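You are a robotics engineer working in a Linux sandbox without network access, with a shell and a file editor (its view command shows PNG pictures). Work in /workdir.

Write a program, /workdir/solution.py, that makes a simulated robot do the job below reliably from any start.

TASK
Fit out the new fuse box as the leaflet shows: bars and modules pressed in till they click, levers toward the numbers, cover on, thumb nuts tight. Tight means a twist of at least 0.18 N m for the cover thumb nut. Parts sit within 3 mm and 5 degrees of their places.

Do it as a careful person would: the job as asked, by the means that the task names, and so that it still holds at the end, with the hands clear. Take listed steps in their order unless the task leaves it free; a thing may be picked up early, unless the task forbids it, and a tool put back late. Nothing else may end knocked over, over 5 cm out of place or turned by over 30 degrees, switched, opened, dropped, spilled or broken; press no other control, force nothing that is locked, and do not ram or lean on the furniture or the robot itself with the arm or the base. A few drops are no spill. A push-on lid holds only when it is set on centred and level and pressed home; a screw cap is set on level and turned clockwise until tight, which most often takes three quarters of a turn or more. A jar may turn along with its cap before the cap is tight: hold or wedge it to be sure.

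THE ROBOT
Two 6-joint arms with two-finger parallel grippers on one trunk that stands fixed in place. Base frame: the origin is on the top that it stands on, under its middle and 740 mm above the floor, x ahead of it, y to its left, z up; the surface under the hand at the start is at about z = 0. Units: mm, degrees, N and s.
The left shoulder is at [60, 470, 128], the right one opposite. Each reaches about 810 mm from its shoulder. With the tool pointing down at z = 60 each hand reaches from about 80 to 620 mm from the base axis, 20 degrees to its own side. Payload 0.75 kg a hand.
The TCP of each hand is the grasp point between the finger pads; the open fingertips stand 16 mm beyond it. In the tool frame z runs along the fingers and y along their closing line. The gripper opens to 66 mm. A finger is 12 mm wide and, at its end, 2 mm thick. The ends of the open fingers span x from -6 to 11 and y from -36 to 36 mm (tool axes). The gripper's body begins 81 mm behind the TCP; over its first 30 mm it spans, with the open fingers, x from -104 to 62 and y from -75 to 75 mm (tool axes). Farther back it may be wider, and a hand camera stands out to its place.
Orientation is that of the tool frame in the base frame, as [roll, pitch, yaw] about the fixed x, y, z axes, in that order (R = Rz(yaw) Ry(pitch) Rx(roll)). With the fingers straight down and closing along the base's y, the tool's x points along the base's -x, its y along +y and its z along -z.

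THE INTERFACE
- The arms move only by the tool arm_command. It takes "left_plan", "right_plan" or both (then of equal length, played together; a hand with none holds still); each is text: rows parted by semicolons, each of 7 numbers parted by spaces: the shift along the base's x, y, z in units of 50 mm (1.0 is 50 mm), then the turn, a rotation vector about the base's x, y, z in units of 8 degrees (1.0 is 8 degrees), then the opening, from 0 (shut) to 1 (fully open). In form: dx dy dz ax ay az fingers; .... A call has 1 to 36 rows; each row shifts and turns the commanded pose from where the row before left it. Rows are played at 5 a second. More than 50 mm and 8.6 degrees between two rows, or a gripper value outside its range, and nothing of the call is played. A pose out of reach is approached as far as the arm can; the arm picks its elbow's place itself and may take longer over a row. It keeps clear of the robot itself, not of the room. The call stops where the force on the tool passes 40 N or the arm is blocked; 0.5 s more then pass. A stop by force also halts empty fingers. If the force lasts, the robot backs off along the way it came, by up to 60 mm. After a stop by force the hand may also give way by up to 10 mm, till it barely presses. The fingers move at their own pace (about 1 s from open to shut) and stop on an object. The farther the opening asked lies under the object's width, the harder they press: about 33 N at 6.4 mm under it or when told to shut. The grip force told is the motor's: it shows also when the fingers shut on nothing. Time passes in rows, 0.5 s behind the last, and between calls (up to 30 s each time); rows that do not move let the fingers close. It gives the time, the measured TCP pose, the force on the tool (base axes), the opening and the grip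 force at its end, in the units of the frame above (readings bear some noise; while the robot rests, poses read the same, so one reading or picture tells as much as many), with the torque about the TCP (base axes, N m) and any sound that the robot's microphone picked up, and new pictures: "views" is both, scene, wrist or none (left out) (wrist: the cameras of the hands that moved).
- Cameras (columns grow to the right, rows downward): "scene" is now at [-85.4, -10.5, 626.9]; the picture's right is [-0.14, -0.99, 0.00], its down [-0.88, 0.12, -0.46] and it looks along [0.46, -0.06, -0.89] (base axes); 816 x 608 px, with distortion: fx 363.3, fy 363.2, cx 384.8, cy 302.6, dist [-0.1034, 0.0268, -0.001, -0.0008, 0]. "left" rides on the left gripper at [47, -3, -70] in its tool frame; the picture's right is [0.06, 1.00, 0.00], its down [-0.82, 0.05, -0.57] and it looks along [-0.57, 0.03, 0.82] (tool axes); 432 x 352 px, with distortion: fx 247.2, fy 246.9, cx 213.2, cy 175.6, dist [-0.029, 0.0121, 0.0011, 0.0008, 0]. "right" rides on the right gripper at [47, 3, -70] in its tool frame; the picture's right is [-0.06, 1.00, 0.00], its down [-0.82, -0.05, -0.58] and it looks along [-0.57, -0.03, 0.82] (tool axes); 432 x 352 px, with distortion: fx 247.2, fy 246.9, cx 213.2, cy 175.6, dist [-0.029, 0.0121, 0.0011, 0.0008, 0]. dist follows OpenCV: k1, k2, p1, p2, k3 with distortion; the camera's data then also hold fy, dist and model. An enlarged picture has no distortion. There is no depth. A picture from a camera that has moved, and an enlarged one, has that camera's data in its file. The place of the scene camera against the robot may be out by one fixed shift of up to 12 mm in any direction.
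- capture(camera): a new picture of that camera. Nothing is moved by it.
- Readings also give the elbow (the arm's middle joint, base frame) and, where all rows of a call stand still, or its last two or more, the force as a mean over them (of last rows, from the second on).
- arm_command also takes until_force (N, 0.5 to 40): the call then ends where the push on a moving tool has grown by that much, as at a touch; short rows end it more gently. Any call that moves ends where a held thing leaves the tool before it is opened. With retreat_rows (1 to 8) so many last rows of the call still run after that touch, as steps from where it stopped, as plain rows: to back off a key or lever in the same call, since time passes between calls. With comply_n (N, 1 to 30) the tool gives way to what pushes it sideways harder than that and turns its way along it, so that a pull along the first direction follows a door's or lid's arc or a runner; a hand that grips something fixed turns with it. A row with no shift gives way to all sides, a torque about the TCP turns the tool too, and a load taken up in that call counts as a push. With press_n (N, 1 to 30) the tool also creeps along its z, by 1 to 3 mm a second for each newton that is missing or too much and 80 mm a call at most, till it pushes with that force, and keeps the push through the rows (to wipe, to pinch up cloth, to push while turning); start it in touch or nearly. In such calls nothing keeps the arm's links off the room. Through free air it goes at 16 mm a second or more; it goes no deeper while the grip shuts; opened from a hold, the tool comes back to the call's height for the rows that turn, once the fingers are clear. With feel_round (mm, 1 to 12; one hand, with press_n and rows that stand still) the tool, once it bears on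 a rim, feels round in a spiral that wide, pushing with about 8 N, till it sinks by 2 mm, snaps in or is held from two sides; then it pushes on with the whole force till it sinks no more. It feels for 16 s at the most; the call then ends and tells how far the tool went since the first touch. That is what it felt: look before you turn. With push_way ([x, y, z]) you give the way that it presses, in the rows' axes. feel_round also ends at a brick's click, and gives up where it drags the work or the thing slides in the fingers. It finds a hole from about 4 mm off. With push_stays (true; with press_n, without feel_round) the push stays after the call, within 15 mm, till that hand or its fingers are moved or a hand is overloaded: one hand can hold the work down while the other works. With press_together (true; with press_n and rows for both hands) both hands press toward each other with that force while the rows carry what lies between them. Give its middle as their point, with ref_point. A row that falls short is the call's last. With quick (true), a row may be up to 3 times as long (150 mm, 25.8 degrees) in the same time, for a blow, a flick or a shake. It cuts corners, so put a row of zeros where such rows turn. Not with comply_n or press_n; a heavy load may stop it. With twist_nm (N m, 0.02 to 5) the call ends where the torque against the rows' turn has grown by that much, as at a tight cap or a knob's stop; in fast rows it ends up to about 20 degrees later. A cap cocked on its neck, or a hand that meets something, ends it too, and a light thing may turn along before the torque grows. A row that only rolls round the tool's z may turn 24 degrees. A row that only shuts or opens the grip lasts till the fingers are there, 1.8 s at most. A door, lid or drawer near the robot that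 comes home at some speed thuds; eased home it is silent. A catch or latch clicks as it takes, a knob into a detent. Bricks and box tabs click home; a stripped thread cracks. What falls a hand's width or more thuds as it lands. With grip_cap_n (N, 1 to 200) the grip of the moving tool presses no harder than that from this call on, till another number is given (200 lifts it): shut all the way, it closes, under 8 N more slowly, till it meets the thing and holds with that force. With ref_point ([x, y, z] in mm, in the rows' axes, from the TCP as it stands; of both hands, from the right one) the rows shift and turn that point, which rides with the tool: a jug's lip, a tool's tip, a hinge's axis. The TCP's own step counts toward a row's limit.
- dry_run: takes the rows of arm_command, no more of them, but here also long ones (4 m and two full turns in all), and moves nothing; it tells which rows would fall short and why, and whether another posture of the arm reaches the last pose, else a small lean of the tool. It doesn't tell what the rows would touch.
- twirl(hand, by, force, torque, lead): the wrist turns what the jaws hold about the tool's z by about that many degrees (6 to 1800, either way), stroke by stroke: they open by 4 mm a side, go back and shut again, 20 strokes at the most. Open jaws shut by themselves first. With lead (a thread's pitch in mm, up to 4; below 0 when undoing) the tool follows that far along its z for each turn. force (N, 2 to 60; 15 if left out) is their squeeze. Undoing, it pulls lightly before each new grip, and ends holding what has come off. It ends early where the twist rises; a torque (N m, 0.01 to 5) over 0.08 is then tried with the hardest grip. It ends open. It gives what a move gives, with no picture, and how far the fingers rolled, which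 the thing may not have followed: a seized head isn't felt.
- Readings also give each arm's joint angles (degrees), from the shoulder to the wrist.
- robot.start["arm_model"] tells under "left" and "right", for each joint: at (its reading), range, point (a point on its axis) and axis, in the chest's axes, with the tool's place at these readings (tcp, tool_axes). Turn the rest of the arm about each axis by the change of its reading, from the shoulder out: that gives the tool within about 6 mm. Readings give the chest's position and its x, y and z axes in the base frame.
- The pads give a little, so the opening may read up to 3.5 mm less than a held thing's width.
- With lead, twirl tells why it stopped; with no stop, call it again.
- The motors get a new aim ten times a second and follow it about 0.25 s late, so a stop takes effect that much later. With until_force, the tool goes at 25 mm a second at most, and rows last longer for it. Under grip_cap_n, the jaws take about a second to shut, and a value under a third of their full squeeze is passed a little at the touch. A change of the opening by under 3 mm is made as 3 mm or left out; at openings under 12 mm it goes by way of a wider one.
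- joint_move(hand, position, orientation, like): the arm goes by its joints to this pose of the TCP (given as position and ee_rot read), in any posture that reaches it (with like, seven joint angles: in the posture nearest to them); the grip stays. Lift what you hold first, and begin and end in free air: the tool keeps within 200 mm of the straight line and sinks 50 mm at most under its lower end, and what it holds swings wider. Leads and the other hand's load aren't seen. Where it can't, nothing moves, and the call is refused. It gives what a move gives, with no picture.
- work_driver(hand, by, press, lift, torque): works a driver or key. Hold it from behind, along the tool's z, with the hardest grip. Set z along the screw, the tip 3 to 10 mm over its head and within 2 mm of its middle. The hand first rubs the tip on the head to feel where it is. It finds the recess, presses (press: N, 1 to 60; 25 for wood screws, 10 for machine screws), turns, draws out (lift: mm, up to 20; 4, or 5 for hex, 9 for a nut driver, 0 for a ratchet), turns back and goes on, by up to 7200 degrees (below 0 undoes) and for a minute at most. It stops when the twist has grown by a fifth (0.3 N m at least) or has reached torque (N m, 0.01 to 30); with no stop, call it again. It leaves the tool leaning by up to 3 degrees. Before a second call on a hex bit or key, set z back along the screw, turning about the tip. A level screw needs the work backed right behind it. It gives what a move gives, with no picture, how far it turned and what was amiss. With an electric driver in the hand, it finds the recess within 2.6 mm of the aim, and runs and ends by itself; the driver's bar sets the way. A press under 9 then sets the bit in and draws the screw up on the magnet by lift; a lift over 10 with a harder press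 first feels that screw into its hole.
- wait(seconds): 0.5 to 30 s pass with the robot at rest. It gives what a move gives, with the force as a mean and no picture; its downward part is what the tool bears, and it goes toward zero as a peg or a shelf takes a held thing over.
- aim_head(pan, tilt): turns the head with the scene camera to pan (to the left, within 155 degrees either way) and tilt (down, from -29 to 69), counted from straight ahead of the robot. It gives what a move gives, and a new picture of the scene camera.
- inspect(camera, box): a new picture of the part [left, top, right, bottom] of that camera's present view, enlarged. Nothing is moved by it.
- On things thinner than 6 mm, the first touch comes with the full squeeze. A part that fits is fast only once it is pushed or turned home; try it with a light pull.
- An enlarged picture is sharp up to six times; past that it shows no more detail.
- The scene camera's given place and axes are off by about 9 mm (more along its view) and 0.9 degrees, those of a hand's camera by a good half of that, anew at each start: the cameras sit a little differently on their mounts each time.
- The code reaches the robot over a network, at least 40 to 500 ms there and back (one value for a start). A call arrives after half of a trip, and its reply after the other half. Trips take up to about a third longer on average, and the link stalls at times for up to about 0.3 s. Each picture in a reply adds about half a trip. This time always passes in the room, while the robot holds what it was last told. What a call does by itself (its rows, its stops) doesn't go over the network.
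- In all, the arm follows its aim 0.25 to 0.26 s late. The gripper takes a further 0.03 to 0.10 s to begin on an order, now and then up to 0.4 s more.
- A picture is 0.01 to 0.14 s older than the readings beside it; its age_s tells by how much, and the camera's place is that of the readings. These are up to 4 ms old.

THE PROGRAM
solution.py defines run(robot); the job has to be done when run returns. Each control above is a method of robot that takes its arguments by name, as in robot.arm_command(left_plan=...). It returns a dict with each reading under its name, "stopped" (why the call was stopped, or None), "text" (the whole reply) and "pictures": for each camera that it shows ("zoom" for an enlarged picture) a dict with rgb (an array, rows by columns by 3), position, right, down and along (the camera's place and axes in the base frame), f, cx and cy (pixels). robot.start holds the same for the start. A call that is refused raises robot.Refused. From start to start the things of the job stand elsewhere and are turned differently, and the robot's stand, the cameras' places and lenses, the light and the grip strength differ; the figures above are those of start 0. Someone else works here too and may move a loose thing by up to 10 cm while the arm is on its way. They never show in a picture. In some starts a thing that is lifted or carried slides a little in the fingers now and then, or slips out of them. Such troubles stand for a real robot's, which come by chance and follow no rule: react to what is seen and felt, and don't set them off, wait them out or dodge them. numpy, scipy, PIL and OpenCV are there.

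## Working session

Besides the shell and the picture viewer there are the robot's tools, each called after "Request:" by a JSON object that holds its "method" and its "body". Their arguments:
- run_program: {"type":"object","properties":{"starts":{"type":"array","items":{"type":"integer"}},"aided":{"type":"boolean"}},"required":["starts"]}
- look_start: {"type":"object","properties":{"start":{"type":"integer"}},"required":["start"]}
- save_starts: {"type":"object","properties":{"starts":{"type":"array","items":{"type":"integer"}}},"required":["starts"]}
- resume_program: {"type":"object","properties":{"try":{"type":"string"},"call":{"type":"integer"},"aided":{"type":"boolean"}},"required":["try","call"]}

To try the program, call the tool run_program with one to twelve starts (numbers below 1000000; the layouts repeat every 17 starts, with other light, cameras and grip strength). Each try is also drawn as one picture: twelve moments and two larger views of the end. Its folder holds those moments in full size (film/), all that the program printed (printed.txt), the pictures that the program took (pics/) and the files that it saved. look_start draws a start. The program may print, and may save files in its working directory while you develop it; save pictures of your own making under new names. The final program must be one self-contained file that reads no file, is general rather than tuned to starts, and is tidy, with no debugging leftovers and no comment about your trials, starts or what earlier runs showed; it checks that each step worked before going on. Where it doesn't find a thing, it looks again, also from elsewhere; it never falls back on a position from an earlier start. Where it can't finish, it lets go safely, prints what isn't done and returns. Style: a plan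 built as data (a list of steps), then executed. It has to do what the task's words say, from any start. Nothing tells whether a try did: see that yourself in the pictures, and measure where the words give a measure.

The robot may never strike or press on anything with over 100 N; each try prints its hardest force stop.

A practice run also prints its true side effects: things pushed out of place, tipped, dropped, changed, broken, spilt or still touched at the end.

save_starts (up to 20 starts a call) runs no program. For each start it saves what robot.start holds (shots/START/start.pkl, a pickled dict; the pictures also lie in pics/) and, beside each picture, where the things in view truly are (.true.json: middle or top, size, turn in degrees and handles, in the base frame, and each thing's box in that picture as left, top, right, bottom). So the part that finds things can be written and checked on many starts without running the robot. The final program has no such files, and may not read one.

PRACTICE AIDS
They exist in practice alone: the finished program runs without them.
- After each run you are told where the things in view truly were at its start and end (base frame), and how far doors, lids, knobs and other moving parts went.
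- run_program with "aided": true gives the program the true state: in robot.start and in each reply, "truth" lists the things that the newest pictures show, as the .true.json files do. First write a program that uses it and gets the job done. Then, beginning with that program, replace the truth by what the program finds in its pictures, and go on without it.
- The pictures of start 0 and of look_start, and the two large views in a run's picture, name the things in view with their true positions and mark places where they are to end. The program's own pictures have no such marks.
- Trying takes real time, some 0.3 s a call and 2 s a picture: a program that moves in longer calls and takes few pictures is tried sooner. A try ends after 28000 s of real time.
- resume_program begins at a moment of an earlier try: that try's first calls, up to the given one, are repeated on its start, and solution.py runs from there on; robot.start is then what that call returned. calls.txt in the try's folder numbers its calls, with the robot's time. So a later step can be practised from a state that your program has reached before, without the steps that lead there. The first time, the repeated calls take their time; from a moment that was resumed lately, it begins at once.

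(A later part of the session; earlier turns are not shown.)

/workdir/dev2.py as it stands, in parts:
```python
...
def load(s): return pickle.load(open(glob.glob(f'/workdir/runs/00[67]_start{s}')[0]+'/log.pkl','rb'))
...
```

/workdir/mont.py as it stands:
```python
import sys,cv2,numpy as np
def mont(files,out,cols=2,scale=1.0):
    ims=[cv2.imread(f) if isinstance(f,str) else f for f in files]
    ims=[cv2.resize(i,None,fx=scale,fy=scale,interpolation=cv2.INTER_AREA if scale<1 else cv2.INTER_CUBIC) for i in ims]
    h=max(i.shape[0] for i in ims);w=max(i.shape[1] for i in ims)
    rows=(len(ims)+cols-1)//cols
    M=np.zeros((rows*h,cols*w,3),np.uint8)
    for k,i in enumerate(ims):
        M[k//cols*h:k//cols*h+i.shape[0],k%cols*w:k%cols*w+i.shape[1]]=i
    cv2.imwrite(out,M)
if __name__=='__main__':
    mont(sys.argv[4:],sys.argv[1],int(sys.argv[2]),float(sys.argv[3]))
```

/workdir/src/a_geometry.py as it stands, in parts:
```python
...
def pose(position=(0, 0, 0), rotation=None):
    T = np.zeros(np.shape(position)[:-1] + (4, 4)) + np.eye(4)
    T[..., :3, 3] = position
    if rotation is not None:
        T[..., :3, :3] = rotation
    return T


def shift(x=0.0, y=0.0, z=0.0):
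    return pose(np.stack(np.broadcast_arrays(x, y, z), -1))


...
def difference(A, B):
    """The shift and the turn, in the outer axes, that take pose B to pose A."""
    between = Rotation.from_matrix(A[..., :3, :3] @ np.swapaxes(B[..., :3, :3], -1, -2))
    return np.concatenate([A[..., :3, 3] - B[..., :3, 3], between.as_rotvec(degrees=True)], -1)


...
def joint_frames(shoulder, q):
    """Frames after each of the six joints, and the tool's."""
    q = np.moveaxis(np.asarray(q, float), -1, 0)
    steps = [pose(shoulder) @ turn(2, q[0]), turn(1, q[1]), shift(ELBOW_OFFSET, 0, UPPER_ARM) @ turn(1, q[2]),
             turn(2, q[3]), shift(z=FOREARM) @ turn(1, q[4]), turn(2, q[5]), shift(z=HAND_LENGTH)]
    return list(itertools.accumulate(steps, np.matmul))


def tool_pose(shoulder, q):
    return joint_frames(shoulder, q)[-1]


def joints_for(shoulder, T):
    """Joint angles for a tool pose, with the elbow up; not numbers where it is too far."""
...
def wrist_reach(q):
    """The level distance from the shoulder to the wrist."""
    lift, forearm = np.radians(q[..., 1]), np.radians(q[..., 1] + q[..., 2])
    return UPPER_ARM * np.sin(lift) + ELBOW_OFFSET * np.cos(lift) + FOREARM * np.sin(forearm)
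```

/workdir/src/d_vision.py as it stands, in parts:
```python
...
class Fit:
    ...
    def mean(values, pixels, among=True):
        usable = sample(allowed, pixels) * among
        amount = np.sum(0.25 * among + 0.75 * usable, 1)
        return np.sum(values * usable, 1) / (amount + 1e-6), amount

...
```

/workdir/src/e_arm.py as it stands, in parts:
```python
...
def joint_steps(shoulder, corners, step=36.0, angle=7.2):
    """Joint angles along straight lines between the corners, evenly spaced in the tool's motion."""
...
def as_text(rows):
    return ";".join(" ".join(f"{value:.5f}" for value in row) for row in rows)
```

```bash
cd /workdir; cat > f1.py <<'EOF'
from lib import *
for s in (17,19,22):
    _,log=pickle.load(open(f'runs/015_start{s}/fr.pkl','rb'))
    for h in SHOULDERS:
        C=np.array([joints_for(SHOULDERS[h],l['aims'][h]) for l in log])
        P=np.array([pose(l['reply'][h+'_position'],Rotation.from_euler('xyz',l['reply'][h+'_ee_rot'],degrees=True).as_matrix()) for l in log])
        Q=joints_for(SHOULDERS[h],P)
        print(s,h)
        for b in range(5):
            c,q=C[b*37:(b+1)*37],Q[b*37:(b+1)*37];d=np.diff(q,axis=0);L=(c-q)[1:]
            up=np.array([np.mean(L[d[:,j]>0.15,j]) for j in range(6)]);dn=np.array([np.mean(L[d[:,j]<-0.15,j]) for j in range(6)])
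            sd=np.array([np.std(np.r_[L[d[:,j]>0.15,j]-up[j],L[d[:,j]<-0.15,j]-dn[j]]) for j in range(6)])
            print(' r%.0f'%wrist_reach(q[0]),'half',(up-dn)/2,'mid',(up+dn)/2,'sd',sd)
        if s==17 and h=='right':
            c,q=C[37:74],Q[37:74]
            for k in range(1,25): print(log[37+k]['rest'],'dc',c[k]-c[k-1],'dq',q[k]-q[k-1],'lead',c[k]-q[k])
EOF
python f1.py
```

```text
17 left
 r403 half [0.11 0.67 0.34 0.16 0.08 0.1 ] mid [-0.28  0.09  0.27  0.39 -0.4  -0.25] sd [0.14 0.14 0.23 0.14 0.2  0.18]
 r498 half [0.14 0.73 0.25 0.13 0.01 0.11] mid [-0.23  0.05 -0.38  0.4  -0.02 -0.17] sd [0.1  0.23 0.43 0.11 0.28 0.17]
 r296 half [0.09 0.51 0.39 0.14 0.14 0.04] mid [-0.38  0.52  0.46  0.41 -0.77 -0.36] sd [0.17 0.13 0.21 0.13 0.17 0.19]
 r197 half [0.01 0.29 0.43 0.09 0.21 0.01] mid [-0.56  0.79  0.9   0.34 -1.2  -0.58] sd [0.19 0.18 0.14 0.1  0.12 0.25]
 r537 half [ 0.11  0.54 -0.03  0.13  0.01  0.1 ] mid [-0.22  0.14 -0.84  0.41  0.43 -0.08] sd [0.09 0.64 0.63 0.13 0.4  0.12]
17 right
 r397 half [0.11 0.75 0.21 0.08 0.08 0.11] mid [-0.12 -0.42 -0.11  0.32 -0.04 -0.08] sd [0.12 0.13 0.28 0.15 0.21 0.13]
 r501 half [0.11 0.9  0.13 0.13 0.06 0.04] mid [-0.16 -0.68 -0.31  0.32  0.26  0.02] sd [0.1  0.18 0.44 0.13 0.32 0.13]
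 r303 half [0.16 0.6  0.37 0.1  0.1  0.02] mid [-0.12 -0.07 -0.07  0.28 -0.01 -0.13] sd [0.12 0.1  0.2  0.13 0.14 0.14]
 r202 half [0.07 0.33 0.35 0.15 0.13 0.08] mid [-0.24  0.23  0.11  0.31 -0.3  -0.21] sd [0.18 0.13 0.16 0.11 0.14 0.22]
 r540 half [0.15 0.66 0.07 0.07 0.02 0.08] mid [-0.13 -0.33 -0.65  0.29  0.44 -0.02] sd [0.08 0.54 0.55 0.12 0.36 0.13]
8 dc [-0.48 -0.34 -0.87  0.09  0.12 -0.44] dq [-0.06  0.06 -1.65  0.06  0.6  -0.06] lead [-0.35 -0.64  0.79  0.39 -0.3  -0.27]
1 dc [ 0.08  1.67  0.05  0.32 -0.42  0.28] dq [-0.01  0.97  0.48  0.3  -0.51  0.04] lead [-0.26  0.06  0.37  0.41 -0.22 -0.03]
1 dc [ 0.15  0.15  0.26 -0.07  1.04  0.48] dq [-0.01  0.21  0.28  0.08  0.64  0.4 ] lead [-0.1  -0.    0.34  0.27  0.18  0.06]
1 dc [ 0.72 -0.18  1.54 -0.99 -0.94 -0.37] dq [ 0.74  0.04  1.96 -1.05 -1.07 -0.09] lead [-0.13 -0.22 -0.08  0.33  0.31 -0.22]
1 dc [-1.04 -2.37 -1.42  0.7  -0.02  0.51] dq [-0.98 -0.94 -1.2   0.68  0.2   0.21] lead [-0.19 -1.65 -0.3   0.34  0.09  0.08]
1 dc [ 0.93  1.63  0.27 -0.81 -0.31 -0.16] dq [ 0.78  0.06  0.56 -0.64 -0.72  0.01] lead [-0.05 -0.08 -0.59  0.17  0.5  -0.09]
8 dc [-0.51 -1.12  0.71  0.47  0.84 -0.25] dq [-0.19 -0.03  0.23  0.08  0.79 -0.19] lead [-0.37 -1.17 -0.11  0.56  0.54 -0.15]
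1 dc [-0.28  0.31 -0.44  0.19 -0.15 -0.05] dq [-0.28 -0.1   0.16  0.14 -0.06 -0.06] lead [-0.37 -0.76 -0.71  0.6   0.45 -0.14]
1 dc [ 0.23  1.67  1.03  0.89 -0.89  0.39] dq [-0.04  0.35  0.83  0.99 -0.98 -0.02] lead [-0.1   0.56 -0.51  0.51  0.54  0.27]
1 dc [ 0.55 -1.42 -1.78 -1.44  1.39 -0.09] dq [ 0.31 -0.02 -2.43 -0.98  2.11  0.18] lead [ 0.14 -0.84  0.14  0.05 -0.18  0.01]
1 dc [-0.74 -1.38 -0.36 -0.04 -1.31  0.09] dq [-0.39 -0.35 -0.33 -0.32 -1.18  0.07] lead [-0.2  -1.86  0.1   0.33 -0.31  0.03]
1 dc [ 0.31  2.56  0.74  0.7   1.34 -0.72] dq [-0.01  0.55  0.91  0.46  0.4  -0.64] lead [ 0.12  0.14 -0.06  0.57  0.63 -0.05]
8 dc [ 0.52  0.14  0.6   0.76 -0.32  0.72] dq [ 0.73  0.2   0.95  0.6  -0.19  0.7 ] lead [-0.1   0.09 -0.42  0.73  0.5  -0.03]
1 dc [-0.05 -1.85  0.14 -1.22 -0.61 -0.54] dq [ 0.    0.08 -0.32 -0.65  0.13 -0.58] lead [-0.15 -1.84  0.04  0.16 -0.24  0.02]
1 dc [-0.57 -0.81 -0.1   0.24  0.34  0.63] dq [-0.34 -1.22  0.22 -0.07 -0.13  0.36] lead [-0.38 -1.43 -0.28  0.47  0.23  0.28]
1 dc [-0.29  1.41  0.5   0.1  -0.89 -0.83] dq [-0.38  0.02  0.55  0.17 -0.98 -0.15] lead [-0.3  -0.03 -0.33  0.4   0.32 -0.4 ]
1 dc [ 0.14  0.24 -0.78  0.02  0.92  0.72] dq [-0.04  0.06 -0.09  0.05  0.4   0.27] lead [-0.12  0.15 -1.02  0.37  0.85  0.05]
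1 dc [ 0.31 -0.97  0.12 -0.12 -0.74 -0.35] dq [ 0.12 -0.05 -0.71 -0.1   0.04 -0.1 ] lead [ 0.07 -0.77 -0.19  0.36  0.06 -0.2 ]
8 dc [-0.05  1.63 -0.83  0.76  0.95 -0.39] dq [-0.01  0.7  -0.31  0.65  0.5  -0.62] lead [ 0.03  0.17 -0.71  0.47  0.51  0.04]
1 dc [-0.23 -1.64  1.73 -0.78 -0.68  0.62] dq [ 0.04  0.05  0.77 -0.67 -0.08  0.75] lead [-0.24 -1.52  0.25  0.36 -0.08 -0.09]
1 dc [ 0.23  1.9  -0.29  0.91  0.25  0.01] dq [-0.02  0.31  0.34  0.96 -0.04 -0.11] lead [ 0.    0.06 -0.38  0.32  0.21  0.03]
1 dc [-0.25 -0.37 -0.31 -0.11 -0.48  0.16] dq [-0.01  0.03 -0.16 -0.04 -0.37  0.09] lead [-0.23 -0.34 -0.54  0.24  0.1   0.1 ]
1 dc [ 0.1  -0.17 -1.61 -1.32 -0.16  0.01] dq [-0.01 -0.05 -1.13 -1.49 -0.17  0.22] lead [-0.12 -0.46 -1.01  0.41  0.1  -0.12]
1 dc [-0.02 -1.06  0.32  0.06  1.32 -0.  ] dq [-0.01 -0.03 -0.36  0.11  0.96  0.09] lead [-0.13 -1.5  -0.33  0.36  0.47 -0.21]
19 left
 r405 half [0.14 0.71 0.23 0.12 0.14 0.14] mid [-0.17 -0.08  0.23  0.32 -0.23 -0.12] sd [0.09 0.15 0.17 0.11 0.22 0.13]
 r497 half [0.08 0.93 0.17 0.1  0.04 0.09] mid [-0.17 -0.11 -0.32  0.33  0.3  -0.12] sd [0.09 0.18 0.42 0.09 0.22 0.16]
 r302 half [0.11 0.53 0.32 0.13 0.13 0.08] mid [-0.3   0.32  0.31  0.32 -0.47 -0.24] sd [0.15 0.14 0.17 0.12 0.18 0.17]
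 r200 half [0.06 0.38 0.42 0.12 0.21 0.02] mid [-0.41  0.54  0.76  0.31 -0.84 -0.39] sd [0.21 0.11 0.11 0.14 0.11 0.21]
 r536 half [ 0.08  0.81  0.1   0.1  -0.    0.15] mid [-0.11 -0.11 -0.89  0.31  0.53  0.01] sd [0.1  0.34 0.69 0.13 0.33 0.09]
19 right
 r403 half [0.14 0.66 0.26 0.15 0.1  0.13] mid [ 0.17 -0.41  0.34 -0.22 -0.15  0.19] sd [0.1  0.32 0.19 0.12 0.19 0.12]
 r497 half [0.14 0.76 0.2  0.17 0.05 0.11] mid [ 0.08 -0.73  0.   -0.18  0.16  0.11] sd [0.09 0.43 0.37 0.13 0.28 0.15]
 r304 half [0.13 0.49 0.32 0.17 0.07 0.07] mid [ 0.15  0.    0.19 -0.18 -0.12  0.16] sd [0.07 0.16 0.17 0.11 0.17 0.16]
 r203 half [0.05 0.36 0.37 0.12 0.16 0.02] mid [ 0.26  0.25  0.41 -0.17 -0.35  0.26] sd [0.2  0.16 0.11 0.12 0.14 0.18]
 r540 half [ 0.12  0.28 -0.08  0.14 -0.18  0.13] mid [ 0.13 -0.9  -0.07 -0.2   0.17  0.16] sd [0.07 0.79 0.54 0.13 0.33 0.11]
22 left
 r404 half [0.15 0.65 0.25 0.08 0.09 0.15] mid [-0.05 -0.31  0.09  0.21 -0.04 -0.05] sd [0.11 0.31 0.46 0.13 0.28 0.14]
 r500 half [0.12 0.68 0.15 0.11 0.03 0.11] mid [-0.11 -0.49 -0.2   0.26  0.17 -0.09] sd [0.1  0.26 0.34 0.13 0.28 0.18]
 r302 half [0.03 0.46 0.36 0.12 0.15 0.09] mid [-0.24  0.1   0.35  0.22 -0.39 -0.21] sd [0.16 0.16 0.19 0.11 0.19 0.22]
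 r203 half [ 0.01  0.33  0.43  0.11  0.17 -0.01] mid [-0.3   0.34  0.48  0.24 -0.49 -0.26] sd [0.28 0.28 0.25 0.16 0.19 0.32]
 r541 half [ 0.09  0.68  0.05  0.12 -0.01  0.1 ] mid [-0.13 -0.22 -0.96  0.24  0.65 -0.04] sd [0.12 0.42 0.59 0.13 0.4  0.11]
22 right
 r405 half [0.16 0.61 0.27 0.12 0.08 0.14] mid [ 0.17 -0.2   0.35 -0.24 -0.33  0.13] sd [0.12 0.22 0.44 0.13 0.31 0.18]
 r498 half [0.11 0.67 0.19 0.14 0.04 0.09] mid [ 0.11 -0.09 -0.75 -0.2   0.38  0.06] sd [0.12 0.42 0.36 0.12 0.27 0.12]
 r300 half [0.04 0.42 0.36 0.14 0.09 0.05] mid [ 0.17  0.23  0.05 -0.23 -0.3   0.18] sd [0.16 0.22 0.24 0.11 0.18 0.15]
 r199 half [-0.04  0.22  0.42  0.13  0.15 -0.05] mid [ 0.38  0.63  0.32 -0.23 -0.56  0.41] sd [0.14 0.19 0.16 0.11 0.1  0.21]
 r536 half [ 0.09  0.78  0.14  0.11 -0.1   0.09] mid [ 0.14 -0.38 -0.85 -0.27  0.4   0.12] sd [0.07 0.32 0.66 0.11 0.34 0.12]
```

```bash
cd /workdir; cat > f2.py <<'EOF'
from lib import *
def torques(h,q,f,m):
    F=joint_frames(SHOULDERS[h],q);p=F[-1][:3,3];ax=[2,1,1,2,1,2]
    return np.array([F[j][:3,ax[j]]@(np.cross((p-F[j][:3,3])/1000,f)+m) for j in range(6)])
for s in (17,22):
    _,log=pickle.load(open(f'runs/015_start{s}/fr.pkl','rb'))
    for h in SHOULDERS:
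        C=np.array([joints_for(SHOULDERS[h],l['aims'][h]) for l in log])
        P=np.array([pose(l['reply'][h+'_position'],Rotation.from_euler('xyz',l['reply'][h+'_ee_rot'],degrees=True).as_matrix()) for l in log])
        Q=joints_for(SHOULDERS[h],P)
        Tq=np.array([torques(h,q,np.array(l['reply'][h+'_force']),np.array(l['reply'][h+'_moment'])) for q,l in zip(Q,log)])
        print(s,h)
        for b in range(5):
            sl=slice(b*37+1,(b+1)*37);L=(C-Q)[sl];t=Tq[sl]
            fits=[np.polyfit(t[:,j],L[:,j],1) for j in range(6)];res=np.array([L[:,j]-np.polyval(fits[j],t[:,j]) for j in range(6)]).T
            cart=difference(tool_pose(SHOULDERS[h],Q[sl]+res),P[sl])
            print(' r%.0f'%wrist_reach(Q[sl][0]),'deg/Nm',np.array(fits)[:,0],'tau sd',t.std(0),'res',res.std(0),'cart',cart.std(0))
        if s==17 and h=='right':
            for k in range(38,62): print(log[k]['rest'],'dc',C[k]-C[k-1],'dq',Q[k]-Q[k-1],'lead',C[k]-Q[k],'tau',Tq[k])
EOF
python f2.py
```

```text
17 left
 r403 deg/Nm [ 0.05 -0.83 -0.46 -0.12 -0.02  0.8 ] tau sd [0.22 0.35 0.67 0.11 0.47 0.02] res [0.18 0.49 0.24 0.2  0.22 0.2 ] cart [1.13 1.29 3.65 0.41 0.49 0.18]
 r502 deg/Nm [-0.13 -0.3  -0.25 -0.04 -0.07 -3.65] tau sd [0.23 0.58 0.89 0.1  0.66 0.02] res [0.15 0.67 0.43 0.15 0.28 0.19] cart [0.99 1.35 6.04 0.55 0.62 0.23]
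 r297 deg/Nm [-0.18 -0.55 -0.46 -0.28 -0.04 -0.22] tau sd [0.15 0.32 0.67 0.12 0.34 0.02] res [0.18 0.43 0.25 0.18 0.22 0.24] cart [0.94 0.89 2.67 0.42 0.43 0.19]
 r189 deg/Nm [ 0.07 -0.06 -0.58  0.14 -0.21 -0.45] tau sd [0.11 0.19 0.61 0.1  0.29 0.02] res [0.21 0.32 0.19 0.13 0.2  0.25] cart [0.73 0.91 1.56 0.3  0.33 0.19]
 r537 deg/Nm [-0.09 -0.26 -0.09 -0.06 -0.16  0.25] tau sd [0.3  0.6  0.9  0.12 0.8  0.02] res [0.13 0.8  0.6  0.17 0.37 0.16] cart [1.29 0.97 6.52 0.55 0.59 0.19]
17 right
 r397 deg/Nm [-0.32 -0.63 -0.41 -0.47  0.06 -3.41] tau sd [0.21 0.43 0.67 0.11 0.4  0.03] res [0.14 0.51 0.21 0.16 0.23 0.16] cart [1.03 1.04 3.58 0.43 0.44 0.16]
 r500 deg/Nm [-0.09 -0.16 -0.36 -0.52  0.15 -0.59] tau sd [0.24 0.51 0.88 0.1  0.68 0.02] res [0.15 0.76 0.37 0.16 0.29 0.18] cart [1.08 1.19 6.55 0.56 0.65 0.22]
 r303 deg/Nm [-0.51 -1.01 -0.52  0.07  0.05 -1.55] tau sd [0.14 0.29 0.54 0.09 0.28 0.02] res [0.18 0.36 0.22 0.16 0.17 0.15] cart [1.05 1.04 2.19 0.37 0.35 0.22]
 r200 deg/Nm [-0.15 -0.05 -0.52 -0.68 -0.13 -1.95] tau sd [0.1  0.17 0.59 0.1  0.27 0.02] res [0.23 0.34 0.18 0.16 0.17 0.22] cart [0.9  0.86 1.7  0.34 0.37 0.23]
 r540 deg/Nm [-0.24 -0.24 -0.2  -0.41  0.01 -0.47] tau sd [0.27 0.64 0.9  0.11 0.82 0.03] res [0.14 0.78 0.52 0.16 0.36 0.17] cart [1.26 1.08 7.   0.55 0.58 0.22]
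8 dc [-0.48 -0.34 -0.87  0.09  0.12 -0.44] dq [-0.06  0.06 -1.65  0.06  0.6  -0.06] lead [-0.35 -0.64  0.79  0.39 -0.3  -0.27] tau [ 0.02 -0.7  -0.88  0.05 -0.44  0.03]
1 dc [ 0.08  1.67  0.05  0.32 -0.42  0.28] dq [-0.01  0.97  0.48  0.3  -0.51  0.04] lead [-0.26  0.06  0.37  0.41 -0.22 -0.03] tau [-0.24  0.03 -0.19 -0.1  -0.18 -0.01]
1 dc [ 0.15  0.15  0.26 -0.07  1.04  0.48] dq [-0.01  0.21  0.28  0.08  0.64  0.4 ] lead [-0.1  -0.    0.34  0.27  0.18  0.06] tau [ 0.12 -0.73 -0.42  0.1  -0.03  0.02]
1 dc [ 0.72 -0.18  1.54 -0.99 -0.94 -0.37] dq [ 0.74  0.04  1.96 -1.05 -1.07 -0.09] lead [-0.13 -0.22 -0.08  0.33  0.31 -0.22] tau [-0.11 -0.09 -0.47 -0.04 -0.38  0.03]
1 dc [-1.04 -2.37 -1.42  0.7  -0.02  0.51] dq [-0.98 -0.94 -1.2   0.68  0.2   0.21] lead [-0.19 -1.65 -0.3   0.34  0.09  0.08] tau [ 0.4   0.91  0.33  0.15 -0.27 -0.05]
1 dc [ 0.93  1.63  0.27 -0.81 -0.31 -0.16] dq [ 0.78  0.06  0.56 -0.64 -0.72  0.01] lead [-0.05 -0.08 -0.59  0.17  0.5  -0.09] tau [ 0.27 -0.69 -1.09  0.11 -0.63 -0.05]
8 dc [-0.51 -1.12  0.71  0.47  0.84 -0.25] dq [-0.19 -0.03  0.23  0.08  0.79 -0.19] lead [-0.37 -1.17 -0.11  0.56  0.54 -0.15] tau [ 0.15 -0.17 -0.99  0.03 -0.92 -0.01]
1 dc [-0.28  0.31 -0.44  0.19 -0.15 -0.05] dq [-0.28 -0.1   0.16  0.14 -0.06 -0.06] lead [-0.37 -0.76 -0.71  0.6   0.45 -0.14] tau [0.37 0.13 0.19 0.14 0.06 0.  ]
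1 dc [ 0.23  1.67  1.03  0.89 -0.89  0.39] dq [-0.04  0.35  0.83  0.99 -0.98 -0.02] lead [-0.1   0.56 -0.51  0.51  0.54  0.27] tau [-0.16 -0.39 -0.39 -0.11 -0.12  0.01]
1 dc [ 0.55 -1.42 -1.78 -1.44  1.39 -0.09] dq [ 0.31 -0.02 -2.43 -0.98  2.11  0.18] lead [ 0.14 -0.84  0.14  0.05 -0.18  0.01] tau [-0.13  0.19 -0.52 -0.07 -0.6  -0.01]
1 dc [-0.74 -1.38 -0.36 -0.04 -1.31  0.09] dq [-0.39 -0.35 -0.33 -0.32 -1.18  0.07] lead [-0.2  -1.86  0.1   0.33 -0.31  0.03] tau [-0.5   0.28 -0.43 -0.15 -0.57  0.01]
1 dc [ 0.31  2.56  0.74  0.7   1.34 -0.72] dq [-0.01  0.55  0.91  0.46  0.4  -0.64] lead [ 0.12  0.14 -0.06  0.57  0.63 -0.05] tau [-0.15 -0.9  -0.62 -0.1  -0.16 -0.02]
8 dc [ 0.52  0.14  0.6   0.76 -0.32  0.72] dq [ 0.73  0.2   0.95  0.6  -0.19  0.7 ] lead [-0.1   0.09 -0.42  0.73  0.5  -0.03] tau [-0.08 -0.13  0.31 -0.08  0.33 -0.01]
1 dc [-0.05 -1.85  0.14 -1.22 -0.61 -0.54] dq [ 0.    0.08 -0.32 -0.65  0.13 -0.58] lead [-0.15 -1.84  0.04  0.16 -0.24  0.02] tau [ 0.52  0.02 -0.81  0.22 -0.78 -0.01]
1 dc [-0.57 -0.81 -0.1   0.24  0.34  0.63] dq [-0.34 -1.22  0.22 -0.07 -0.13  0.36] lead [-0.38 -1.43 -0.28  0.47  0.23  0.28] tau [ 0.41  0.26 -0.68  0.13 -0.78 -0.03]
1 dc [-0.29  1.41  0.5   0.1  -0.89 -0.83] dq [-0.38  0.02  0.55  0.17 -0.98 -0.15] lead [-0.3  -0.03 -0.33  0.4   0.32 -0.4 ] tau [-0.16 -0.48 -0.6  -0.06 -0.28  0.01]
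1 dc [ 0.14  0.24 -0.78  0.02  0.92  0.72] dq [-0.04  0.06 -0.09  0.05  0.4   0.27] lead [-0.12  0.15 -1.02  0.37  0.85  0.05] tau [ 0.15  0.35  0.29  0.1   0.07 -0.02]
1 dc [ 0.31 -0.97  0.12 -0.12 -0.74 -0.35] dq [ 0.12 -0.05 -0.71 -0.1   0.04 -0.1 ] lead [ 0.07 -0.77 -0.19  0.36  0.06 -0.2 ] tau [ 0.02 -0.24 -0.85 -0.01 -0.64 -0.  ]
8 dc [-0.05  1.63 -0.83  0.76  0.95 -0.39] dq [-0.01  0.7  -0.31  0.65  0.5  -0.62] lead [ 0.03  0.17 -0.71  0.47  0.51  0.04] tau [ 0.07  0.81  1.46 -0.    0.93  0.02]
1 dc [-0.23 -1.64  1.73 -0.78 -0.68  0.62] dq [ 0.04  0.05  0.77 -0.67 -0.08  0.75] lead [-0.24 -1.52  0.25  0.36 -0.08 -0.09] tau [-0.37 -0.03 -1.26 -0.09 -1.18 -0.02]
1 dc [ 0.23  1.9  -0.29  0.91  0.25  0.01] dq [-0.02  0.31  0.34  0.96 -0.04 -0.11] lead [ 0.    0.06 -0.38  0.32  0.21  0.03] tau [ 0.02  0.63  1.39  0.    0.93 -0.01]
1 dc [-0.25 -0.37 -0.31 -0.11 -0.48  0.16] dq [-0.01  0.03 -0.16 -0.04 -0.37  0.09] lead [-0.23 -0.34 -0.54  0.24  0.1   0.1 ] tau [-0.07  0.16  0.21 -0.01  0.17 -0.01]
1 dc [ 0.1  -0.17 -1.61 -1.32 -0.16  0.01] dq [-0.01 -0.05 -1.13 -1.49 -0.17  0.22] lead [-0.12 -0.46 -1.01  0.41  0.1  -0.12] tau [-0.07  0.82  0.75 -0.    0.3   0.02]
1 dc [-0.02 -1.06  0.32  0.06  1.32 -0.  ] dq [-0.01 -0.03 -0.36  0.11  0.96  0.09] lead [-0.13 -1.5  -0.33  0.36  0.47 -0.21] tau [-0.19  0.64 -0.06 -0.13 -0.49 -0.02]
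22 left
 r406 deg/Nm [-0.11 -0.25 -0.34 -0.52 -0.06 -1.56] tau sd [0.19 0.39 0.76 0.1  0.46 0.02] res [0.2  0.6  0.45 0.16 0.32 0.2 ] cart [1.39 1.46 4.06 0.47 0.5  0.23]
 r503 deg/Nm [-0.15 -0.31 -0.17 -0.49 -0.08 -1.76] tau sd [0.21 0.44 0.77 0.09 0.61 0.02] res [0.15 0.64 0.42 0.16 0.25 0.2 ] cart [1.1  1.16 5.81 0.53 0.59 0.21]
 r303 deg/Nm [-0.24 -0.62 -0.4  -0.75  0.03 -0.91] tau sd [0.14 0.29 0.63 0.1  0.35 0.02] res [0.21 0.39 0.23 0.15 0.23 0.23] cart [0.97 0.97 2.4  0.33 0.44 0.19]
 r196 deg/Nm [-0.28 -0.88 -0.65 -0.51 -0.32 -1.12] tau sd [0.09 0.14 0.49 0.11 0.28 0.02] res [0.27 0.39 0.28 0.17 0.22 0.31] cart [1.21 1.06 1.59 0.29 0.34 0.25]
 r540 deg/Nm [-0.15 -0.23  0.11 -0.34 -0.19 -2.13] tau sd [0.25 0.51 0.89 0.1  0.82 0.02] res [0.14 0.71 0.6  0.18 0.36 0.14] cart [1.34 1.22 6.48 0.56 0.58 0.19]
22 right
 r401 deg/Nm [-0.1  -0.57 -0.27 -0.56 -0.25 -1.83] tau sd [0.2  0.34 0.66 0.11 0.43 0.02] res [0.16 0.52 0.41 0.16 0.28 0.19] cart [1.07 1.18 4.   0.44 0.48 0.2 ]
 r497 deg/Nm [-0.13 -0.26 -0.19  0.19  0.02 -0.71] tau sd [0.29 0.5  0.97 0.11 0.77 0.02] res [0.15 0.71 0.37 0.17 0.28 0.15] cart [1.   1.34 6.   0.47 0.62 0.22]
 r300 deg/Nm [ 0.38 -0.64 -0.45 -0.39 -0.14  0.96] tau sd [0.14 0.26 0.58 0.09 0.3  0.02] res [0.16 0.37 0.35 0.17 0.22 0.18] cart [1.25 1.03 2.56 0.38 0.4  0.22]
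 r197 deg/Nm [-0.02  0.07 -0.55 -0.27 -0.16  2.79] tau sd [0.11 0.16 0.57 0.12 0.28 0.02] res [0.19 0.28 0.24 0.17 0.17 0.24] cart [0.97 0.89 1.56 0.29 0.37 0.16]
 r537 deg/Nm [ 0.01 -0.19 -0.34 -0.15  0.06 -1.8 ] tau sd [0.28 0.6  0.83 0.11 0.72 0.02] res [0.12 0.71 0.57 0.17 0.35 0.17] cart [0.89 1.11 6.4  0.5  0.55 0.21]
```

```bash
cd /workdir; cat > solution.py <<'EOF'
import sys; sys.path.insert(0,'/workdir')
from lib import *
def run(robot):
    a=Arm(robot,'right');aim=[a.read_pose];last=[a.joints];out=open('out.txt','w')
    def go(target,rest=1,n=1,tag='',**k):
        q0=joints_for(a.shoulder,aim[0]);path=joint_steps(a.shoulder,[q0,target]) if n==1 else np.linspace(q0,target,n+1)[1:]
        P=np.vstack([aim[0][None],tool_pose(a.shoulder,path)]);aim[0]=P[-1]
        rows=np.c_[difference(P[1:],P[:-1])/(50,50,50,8,8,8),np.ones(len(path))];p0=a.read_pose
        a.reply=robot.arm_command(right_plan=as_text(np.vstack([rows,np.tile([0,0,0,0,0,0,1],(rest,1))])),**k)
        print(tag,'dc',target-q0,'dq',a.joints-last[0],'lead',target-a.joints,'dp',difference(a.read_pose,p0)[:3],file=out);last[0]=a.joints
    base=joints_for(a.shoulder,shift(400,-120,200)@DOWN);go(base,2)
    for k in range(4): go(base,tag='zero')
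    for k in range(8): go(base+1e-3*(k%2),tag='tiny')
    for j in (0,1,2,4):
        e=np.eye(6)[j]
        for v in (0.5,1,1.5,2,2.5,2,1.5,1,0.5,0,-0.5,-1,0): go(base+e*v,tag='j%d'%j)
    e=np.array([0,1,-2,0,1,0.])
    for n in (1,6):
      for v in (1,0,1,0,1,0,1,0): go(base+e*v*1.5,n=n,tag='rad%d'%n)
    out.close()
EOF
```

```text
(no output)
```

Request:
{"method": "run_program", "body": {"starts": [17]}}

```text
start 17: the program ran to its end; ended at 90 s after 81 calls; force stops 0; side effects: none; picture: runs/016_start17/film.png
truly, at the start (base frame, mm): fuse box base middle [234.0, -80.0, 42.0], turned -91.0 degrees; fuse box cover middle [150.0, 215.0, 31.0], turned -86.0 degrees; neutral terminal bar middle [395.0, -48.0, 7.0], turned 124.0 degrees; earth terminal bar middle [473.0, 334.0, 7.0], turned 86.0 degrees; main switch middle [304.0, -294.0, 18.0], turned 148.0 degrees; earth leakage switch middle [391.0, -489.0, 18.0], turned 101.0 degrees; circuit breaker middle [97.0, -312.0, 37.0], turned -114.0 degrees; circuit breaker middle [200.0, -252.0, 37.0], turned -87.0 degrees; circuit breaker middle [236.0, -506.0, 37.0], turned -88.0 degrees; circuit breaker middle [197.0, -334.0, 37.0], turned -69.0 degrees; circuit breaker middle [297.0, -389.0, 37.0], turned -91.0 degrees; blank module middle [450.0, -374.0, 9.0], turned 148.0 degrees; cover thumb nut middle [350.0, 102.0, 9.0], turned 132.0 degrees; cover thumb nut middle [393.0, -138.0, 9.0], turned 147.0 degrees; fuse box leaflet middle [539.0, -55.0, 133.0], turned -90.0 degrees; line cleat middle [320.0, 375.0, 13.0], turned -84.0 degrees
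truly, at the end (base frame, mm): fuse box base middle [234.0, -80.0, 42.0], turned -91.0 degrees; fuse box cover middle [150.0, 215.0, 31.0], turned -86.0 degrees; neutral terminal bar middle [395.0, -48.0, 7.0], turned 124.0 degrees; earth terminal bar middle [473.0, 334.0, 7.0], turned 86.0 degrees; main switch middle [304.0, -294.0, 18.0], turned 148.0 degrees; earth leakage switch middle [391.0, -489.0, 18.0], turned 101.0 degrees; circuit breaker middle [97.0, -312.0, 37.0], turned -114.0 degrees; circuit breaker middle [200.0, -252.0, 37.0], turned -87.0 degrees; circuit breaker middle [236.0, -506.0, 37.0], turned -88.0 degrees; circuit breaker middle [197.0, -334.0, 37.0], turned -69.0 degrees; circuit breaker middle [297.0, -389.0, 37.0], turned -91.0 degrees; blank module middle [450.0, -374.0, 9.0], turned 148.0 degrees; cover thumb nut middle [350.0, 102.0, 9.0], turned 132.0 degrees; cover thumb nut middle [393.0, -138.0, 9.0], turned 147.0 degrees; fuse box leaflet middle [539.0, -55.0, 133.0], turned -90.0 degrees; line cleat middle [320.0, 375.0, 13.0], turned -84.0 degrees
```

```bash
cd /workdir; cat runs/016_start17/out.txt
```

```text
 dc [ 24.2   27.81 -28.91   0.12   0.31  24.41] dq [ 24.48  27.78 -28.38   0.05   0.16  24.39] lead [-0.28  0.03 -0.53  0.07  0.15  0.03] dp [ 10.5 221.4 -57.5]
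zero dc [ 0.  0.  0. -0.  0.  0.] dq [-0.02  0.04 -0.06 -0.    0.02 -0.02] lead [-0.26 -0.01 -0.47  0.07  0.12  0.05] dp [0.2 0.  0. ]
zero dc [ 0.  0.  0. -0.  0.  0.] dq [-0.    0.04 -0.08 -0.    0.04 -0.  ] lead [-0.26 -0.05 -0.39  0.07  0.08  0.05] dp [0.1 0.1 0.1]
zero dc [ 0.  0.  0. -0.  0.  0.] dq [-0.    0.04 -0.06 -0.    0.02 -0.  ] lead [-0.26 -0.08 -0.33  0.07  0.05  0.05] dp [0.1 0.1 0. ]
zero dc [ 0.  0.  0. -0.  0.  0.] dq [ 0.02 -0.04  0.05 -0.07 -0.08  0.01] lead [-0.28 -0.04 -0.38  0.14  0.13  0.03] dp [0.1 0.  0.1]
tiny dc [ 0.  0.  0. -0.  0.  0.] dq [-0.04 -0.05  0.08  0.07 -0.1  -0.03] lead [-0.24  0.01 -0.45  0.07  0.23  0.06] dp [0.1 0.  0. ]
tiny dc [0. 0. 0. 0. 0. 0.] dq [-0.01  0.02 -0.03 -0.    0.01 -0.01] lead [-0.24 -0.01 -0.42  0.07  0.22  0.07] dp [0.1 0.  0. ]
tiny dc [-0. -0. -0. -0. -0. -0.] dq [-0.01  0.02 -0.03 -0.    0.01 -0.01] lead [-0.23 -0.03 -0.39  0.07  0.21  0.08] dp [0.1 0.  0. ]
tiny dc [0. 0. 0. 0. 0. 0.] dq [-0.    0.04 -0.06 -0.    0.02 -0.  ] lead [-0.23 -0.06 -0.33  0.07  0.19  0.08] dp [0.1 0.1 0. ]
tiny dc [-0. -0. -0. -0. -0. -0.] dq [0. 0. 0. 0. 0. 0.] lead [-0.23 -0.07 -0.33  0.07  0.19  0.08] dp [0. 0. 0.]
tiny dc [0. 0. 0. 0. 0. 0.] dq [-0.01  0.02 -0.03 -0.    0.01 -0.01] lead [-0.22 -0.08 -0.3   0.07  0.18  0.09] dp [0.1 0.  0. ]
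tiny dc [-0. -0. -0. -0. -0. -0.] dq [-0.01  0.02 -0.03 -0.    0.01 -0.01] lead [-0.21 -0.1  -0.28  0.07  0.16  0.1 ] dp [0.1 0.  0. ]
tiny dc [0. 0. 0. 0. 0. 0.] dq [ 0.01  0.02 -0.03  0.    0.01  0.01] lead [-0.22 -0.12 -0.24  0.07  0.15  0.09] dp [0.  0.1 0. ]
j0 dc [ 0.5 -0.  -0.  -0.  -0.  -0. ] dq [ 0.38  0.08 -0.16 -0.43  0.09  0.34] lead [-0.1  -0.2  -0.08  0.49  0.06 -0.25] dp [-1.1  1.4  0.2]
j0 dc [ 0.5 -0.   0.  -0.   0.  -0. ] dq [ 0.34  0.02  0.13  0.07 -0.09  0.04] lead [ 0.07 -0.22 -0.22  0.42  0.15 -0.29] dp [-2.3  2.1 -0.9]
j0 dc [ 0.5 -0.   0.   0.   0.   0. ] dq [ 0.52  0.03  0.03  0.14 -0.06 -0.16] lead [ 0.04 -0.25 -0.25  0.28  0.21 -0.13] dp [-3.5  3.5 -0.4]
j0 dc [ 0.5 -0.   0.  -0.   0.   0. ] dq [ 0.47  0.03 -0.04 -0.    0.02 -0.03] lead [ 0.07 -0.27 -0.2   0.28  0.19 -0.1 ] dp [-2.9  2.8  0. ]
j0 dc [ 0.5 -0.   0.   0.   0.   0. ] dq [ 0.61  0.04  0.32  0.   -0.22  0.12] lead [-0.05 -0.31 -0.52  0.28  0.41 -0.22] dp [-4.   3.4 -2. ]
j0 dc [-0.5 -0.   0.   0.   0.   0. ] dq [-0.23 -0.02  0.07 -0.14 -0.05 -0.05] lead [-0.31 -0.29 -0.6   0.42  0.46 -0.17] dp [ 1.8 -1.7 -0.2]
j0 dc [-0.5 -0.   0.   0.   0.   0. ] dq [-0.48 -0.08  0.12  0.01  0.25  0.12] lead [-0.34 -0.21 -0.72  0.41  0.21 -0.29] dp [ 2.1 -3.7  0.1]
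j0 dc [-0.5 -0.   0.  -0.   0.   0. ] dq [-0.57 -0.03 -0.03  0.07 -0.15 -0.16] lead [-0.26 -0.18 -0.69  0.35  0.37 -0.13] dp [ 3.8 -2.7  0.4]
j0 dc [-0.5 -0.   0.   0.   0.   0. ] dq [-0.33 -0.01  0.06 -0.14 -0.04 -0.05] lead [-0.43 -0.17 -0.74  0.49  0.41 -0.09] dp [ 2.4 -2.3 -0.2]
j0 dc [-0.5 -0.   0.  -0.   0.  -0. ] dq [-0.46  0.04 -0.1   0.    0.06  0.04] lead [-0.47 -0.21 -0.65  0.49  0.35 -0.13] dp [ 2.9 -2.6  0.2]
j0 dc [-0.5  0.   0.  -0.   0.   0. ] dq [-0.68 -0.   -0.05  0.07 -0.02 -0.07] lead [-0.3  -0.2  -0.59  0.42  0.36 -0.06] dp [ 4.1 -3.7  0.3]
j0 dc [-0.5 -0.   0.  -0.   0.   0. ] dq [-0.48 -0.05  0.16 -0.   -0.11 -0.08] lead [-0.32 -0.15 -0.75  0.42  0.47  0.02] dp [ 2.8 -3.  -0.4]
j0 dc [ 1. -0.  0.  0.  0.  0.] dq [ 0.78  0.02 -0.21  0.08  0.4   0.18] lead [-0.09 -0.17 -0.54  0.34  0.08 -0.16] dp [-5.4  4.3  0.9]
j1 dc [ 0.   0.5  0.  -0.   0.   0. ] dq [ 0.02 -0.02  0.2  -0.   -0.33  0.03] lead [-0.12  0.35 -0.75  0.35  0.4  -0.18] dp [ 0.2  0.5 -0.9]
j1 dc [ 0.   0.5  0.   0.  -0.   0. ] dq [-0.02  0.07  0.13  0.07 -0.28 -0.01] lead [-0.1   0.78 -0.88  0.28  0.68 -0.17] dp [ 0.4  0.5 -1.3]
j1 dc [ 0.   0.5  0.  -0.   0.   0. ] dq [-0.04  0.69  0.01  0.02  0.29 -0.05] lead [-0.06  0.59 -0.89  0.26  0.39 -0.13] dp [ 0.  -0.4 -5.9]
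j1 dc [ 0.   0.5  0.  -0.   0.   0. ] dq [ 0.    0.42 -0.01  0.01 -0.14  0.  ] lead [-0.06  0.66 -0.88  0.25  0.52 -0.13] dp [ 0.6  0.7 -3.6]
j1 dc [-0.   0.5  0.   0.   0.   0. ] dq [ 0.03  0.98 -0.35 -0.05  0.43  0.  ] lead [-0.09  0.18 -0.53  0.31  0.09 -0.13] dp [ 0.3  0.4 -6.5]
j1 dc [ 0.  -0.5  0.   0.   0.   0. ] dq [-0.    0.04 -0.08 -0.    0.04 -0.  ] lead [-0.09 -0.35 -0.45  0.31  0.04 -0.13] dp [0.1 0.1 0.1]
j1 dc [-0.  -0.5  0.   0.   0.   0. ] dq [ 0.02 -0.07  0.07 -0.14 -0.14  0.01] lead [-0.11 -0.79 -0.52  0.45  0.18 -0.14] dp [ 0.4 -0.1  0.2]
j1 dc [ 0.  -0.5  0.  -0.   0.   0. ] dq [ 0.02  0.01 -0.07  0.    0.06  0.02] lead [-0.12 -1.29 -0.46  0.45  0.12 -0.16] dp [-0.1  0.1  0.3]
j1 dc [ 0.  -0.5  0.  -0.   0.   0. ] dq [-0.02 -0.55  0.02  0.28  0.1   0.01] lead [-0.1  -1.24 -0.47  0.17  0.02 -0.17] dp [-1.2 -0.1  4.6]
j1 dc [ 0.  -0.5  0.   0.  -0.   0. ] dq [ 0.01 -0.18 -0.01 -0.22 -0.02 -0.  ] lead [-0.12 -1.56 -0.46  0.39  0.04 -0.17] dp [ 0.4 -0.5  1.6]
j1 dc [ 0.  -0.5  0.  -0.   0.   0. ] dq [ 0.01 -0.72  0.02 -0.02 -0.15  0.02] lead [-0.12 -1.35 -0.48  0.41  0.19 -0.18] dp [-0.2 -0.2  6. ]
j1 dc [ 0.  -0.5  0.   0.  -0.   0. ] dq [-0.01 -0.76 -0.16 -0.02 -0.07 -0.01] lead [-0.11 -1.09 -0.32  0.42  0.26 -0.17] dp [ 0.  -0.2  7.3]
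j1 dc [ 0.  1.  0. -0. -0.  0.] dq [ 0.02 -0.07  0.31  0.07 -0.17  0.03] lead [-0.14 -0.02 -0.63  0.35  0.42 -0.2 ] dp [-0.6  0.  -1. ]
j2 dc [ 0.   0.   0.5 -0.   0.   0. ] dq [ 0.   -0.03  0.12  0.    0.05  0.  ] lead [-0.14  0.01 -0.25  0.35  0.38 -0.2 ] dp [-0.4 -0.4 -0.4]
j2 dc [0.  0.  0.5 0.  0.  0. ] dq [-0.03 -0.02  0.53  0.01  0.21 -0.03] lead [-0.11  0.04 -0.28  0.34  0.17 -0.17] dp [-1.5 -1.8 -2.5]
j2 dc [0.  0.  0.5 0.  0.  0. ] dq [ 0.04  0.09  0.63 -0.06 -0.22  0.03] lead [-0.15 -0.05 -0.4   0.4   0.39 -0.2 ] dp [-0.8 -0.7 -4. ]
j2 dc [ 0.   0.   0.5 -0.   0.   0. ] dq [-0.04 -0.03  0.67  0.08 -0.15 -0.04] lead [-0.11 -0.02 -0.58  0.32  0.54 -0.17] dp [-1.1 -1.2 -3.2]
j2 dc [0.  0.  0.5 0.  0.  0. ] dq [0.03 0.06 0.3  0.01 0.07 0.03] lead [-0.14 -0.08 -0.37  0.31  0.47 -0.19] dp [-1.  -0.6 -2. ]
j2 dc [ 0.   0.  -0.5 -0.   0.   0. ] dq [ 0.02 -0.06  0.1  -0.07  0.03  0.01] lead [-0.16 -0.02 -0.98  0.38  0.44 -0.21] dp [-0.3 -0.4  0. ]
j2 dc [ 0.   0.  -0.5  0.   0.   0. ] dq [-0.05  0.05 -0.67  0.06  0.26 -0.04] lead [-0.12 -0.07 -0.8   0.32  0.18 -0.17] dp [1.  0.8 3. ]
j2 dc [ 0.   0.  -0.5 -0.   0.   0. ] dq [ 0.01 -0.03 -0.45 -0.01  0.05  0.01] lead [-0.12 -0.05 -0.86  0.32  0.13 -0.18] dp [0.8 0.9 2.5]
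j2 dc [ 0.   0.  -0.5  0.   0.   0. ] dq [ 0.05 -0.01 -0.43 -0.22 -0.05  0.03] lead [-0.17 -0.03 -0.93  0.54  0.18 -0.22] dp [1.3 0.8 2.3]
j2 dc [ 0.   0.  -0.5  0.   0.   0. ] dq [-0.04 -0.02 -0.75  0.06  0.14 -0.03] lead [-0.13 -0.01 -0.68  0.49  0.04 -0.19] dp [1.3 1.2 4.1]
j2 dc [ 0.   0.  -0.5 -0.   0.   0. ] dq [-0.03 -0.02 -0.02  0.07 -0.03 -0.02] lead [-0.11  0.01 -1.15  0.42  0.07 -0.16] dp [0.1 0.1 0.3]
j2 dc [ 0.   0.  -0.5 -0.   0.   0. ] dq [ 0.03  0.05 -0.78 -0.09 -0.33  0.02] lead [-0.14 -0.04 -0.87  0.51  0.4  -0.18] dp [2.5 2.5 3.6]
j2 dc [ 0. -0.  1. -0. -0.  0.] dq [-0.01 -0.05  0.59  0.22 -0.05  0.01] lead [-0.12  0.   -0.47  0.28  0.46 -0.2 ] dp [-1.6 -0.7 -2.7]
j4 dc [ 0.   0.   0.  -0.   0.5  0. ] dq [0.01 0.01 0.43 0.02 0.55 0.  ] lead [-0.13 -0.01 -0.89  0.27  0.41 -0.2 ] dp [-2.3 -2.2 -2.3]
j4 dc [ 0.   0.   0.  -0.   0.5  0. ] dq [ 0.02 -0.02 -0.01 -0.06  0.67  0.01] lead [-0.15  0.01 -0.88  0.33  0.24 -0.21] dp [-1.6 -1.7  0.3]
j4 dc [ 0.   0.   0.  -0.   0.5  0. ] dq [-0.    0.05 -0.17 -0.    0.13 -0.  ] lead [-0.15 -0.03 -0.71  0.33  0.61 -0.21] dp [0.1 0.1 0.5]
j4 dc [ 0.   0.   0.  -0.   0.5  0. ] dq [ 0.01 -0.02  0.03  0.01  0.56 -0.  ] lead [-0.16 -0.01 -0.73  0.31  0.55 -0.2 ] dp [-1.5 -1.4  0.1]
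j4 dc [ 0.   0.   0.  -0.   0.5  0. ] dq [-0.    0.02 -0.02  0.08  0.49 -0.01] lead [-0.15 -0.04 -0.71  0.23  0.56 -0.2 ] dp [-1.3 -1.   0. ]
j4 dc [ 0.   0.   0.  -0.  -0.5  0. ] dq [-0.04  0.   -0.29 -0.    0.15 -0.04] lead [-0.11 -0.04 -0.42  0.24 -0.09 -0.16] dp [0.5 0.  1.5]
j4 dc [ 0.   0.   0.  -0.  -0.5  0. ] dq [ 0.03  0.03 -0.02 -0.08 -0.5   0.03] lead [-0.14 -0.07 -0.4   0.32 -0.09 -0.19] dp [ 1.3  1.3 -0.2]
j4 dc [ 0.   0.   0.  -0.  -0.5  0. ] dq [ 0.03  0.03 -0.14 -0.01 -0.46  0.03] lead [-0.17 -0.1  -0.26  0.33 -0.14 -0.22] dp [1.3 1.6 0.4]
j4 dc [ 0.   0.   0.  -0.  -0.5  0. ] dq [-0.03 -0.02  0.02 -0.01 -0.71 -0.03] lead [-0.13 -0.08 -0.27  0.34  0.07 -0.2 ] dp [1.9 1.5 0. ]
j4 dc [ 0.   0.   0.  -0.  -0.5  0. ] dq [-0.01 -0.04  0.06 -0.   -0.16 -0.01] lead [-0.13 -0.05 -0.33  0.34 -0.27 -0.19] dp [0.3 0.2 0. ]
j4 dc [ 0.   0.   0.  -0.  -0.5  0. ] dq [ 0.   -0.06  0.18 -0.01 -0.54  0.  ] lead [-0.13  0.02 -0.51  0.35 -0.23 -0.19] dp [ 0.9  0.9 -0.4]
j4 dc [ 0.   0.   0.  -0.  -0.5  0. ] dq [-0.02  0.11 -0.24  0.05 -0.79 -0.02] lead [-0.11 -0.09 -0.27  0.3   0.07 -0.18] dp [2.5 2.6 0.3]
j4 dc [ 0.  0.  0. -0.  1.  0.] dq [ 0.02  0.04 -0.02  0.02  0.96  0.02] lead [-0.12 -0.14 -0.25  0.28  0.1  -0.19] dp [-2.4 -2.2 -0.3]
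rad1 dc [ 0.   1.5 -3.  -0.   1.5  0. ] dq [-0.01  1.04 -2.5  -0.    1.46 -0.02] lead [-0.11  0.32 -0.76  0.28  0.15 -0.17] dp [2.5 2.4 4.1]
rad1 dc [ 0.  -1.5  3.   0.  -1.5  0. ] dq [ 0.01  0.04  1.92  0.02 -1.11  0.02] lead [-0.12 -1.22  0.32  0.26 -0.24 -0.19] dp [ -1.3  -1.1 -10.3]
rad1 dc [ 0.   1.5 -3.  -0.   1.5  0. ] dq [ 0.05  0.   -1.83 -0.09  1.06  0.04] lead [-0.17  0.28 -0.84  0.35  0.2  -0.22] dp [1.1 1.3 9.5]
rad1 dc [ 0.  -1.5  3.   0.  -1.5  0. ] dq [-0.02  0.    2.2   0.02 -1.21 -0.01] lead [-0.15 -1.22 -0.04  0.33 -0.09 -0.21] dp [ -1.5  -1.7 -11.4]
rad1 dc [ 0.   1.5 -3.  -0.   1.5  0. ] dq [-0.04  0.1  -2.44  0.05  1.28 -0.04] lead [-0.11  0.18 -0.6   0.28  0.13 -0.17] dp [ 2.1  1.9 11.8]
rad1 dc [ 0.  -1.5  3.   0.  -1.5  0. ] dq [ 0.02  0.08  2.22 -0.05 -1.24  0.02] lead [-0.13 -1.4   0.17  0.33 -0.13 -0.19] dp [ -1.5  -1.5 -12.2]
rad1 dc [ 0.   1.5 -3.  -0.   1.5  0. ] dq [ 0.   -0.04 -2.14 -0.02  1.18 -0.  ] lead [-0.13  0.14 -0.69  0.35  0.19 -0.19] dp [ 1.5  1.5 11.4]
rad1 dc [ 0.  -1.5  3.   0.  -1.5  0. ] dq [ 0.01 -0.    2.37  0.02 -1.24  0.02] lead [-0.15 -1.36 -0.06  0.33 -0.07 -0.21] dp [ -2.   -1.8 -12.3]
rad6 dc [ 0.   1.5 -3.  -0.   1.5  0. ] dq [-0.02 -0.11 -2.3  -0.02  1.28 -0.02] lead [-0.13  0.26 -0.76  0.35  0.15 -0.18] dp [ 1.7  1.4 12.9]
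rad6 dc [ 0.  -1.5  3.   0.  -1.5  0. ] dq [ 0.    0.09  2.07  0.02 -1.17  0.01] lead [-0.13 -1.33  0.17  0.33 -0.18 -0.19] dp [ -1.4  -1.3 -11.5]
rad6 dc [ 0.   1.5 -3.  -0.   1.5  0. ] dq [-0.01 -0.07 -1.57 -0.01  0.93 -0.01] lead [-0.13  0.23 -1.26  0.34  0.39 -0.18] dp [1.  0.9 8.7]
rad6 dc [ 0.  -1.5  3.   0.  -1.5  0. ] dq [ 0.02 -0.01  1.67  0.01 -0.96  0.03] lead [-0.15 -1.26  0.07  0.33 -0.16 -0.21] dp [-1.3 -1.  -8.6]
rad6 dc [ 0.   1.5 -3.  -0.   1.5  0. ] dq [-0.02 -0.1  -1.97 -0.02  1.08 -0.03] lead [-0.13  0.34 -0.96  0.35  0.26 -0.18] dp [ 1.5  1.2 11.1]
rad6 dc [ 0.  -1.5  3.   0.  -1.5  0. ] dq [-0.02  0.06  2.13  0.09 -1.14 -0.01] lead [-0.11 -1.22 -0.1   0.26 -0.1  -0.18] dp [ -1.7  -1.5 -11.6]
rad6 dc [ 0.   1.5 -3.  -0.   1.5  0. ] dq [ 0.01 -0.16 -1.97 -0.09  1.07 -0.  ] lead [-0.12  0.44 -1.12  0.35  0.32 -0.18] dp [ 1.5  1.2 11.6]
rad6 dc [ 0.  -1.5  3.   0.  -1.5  0. ] dq [ 0.01  0.1   1.72  0.02 -0.98  0.02] lead [-0.13 -1.16  0.15  0.33 -0.2  -0.19] dp [-1.2 -1.  -9.8]
```

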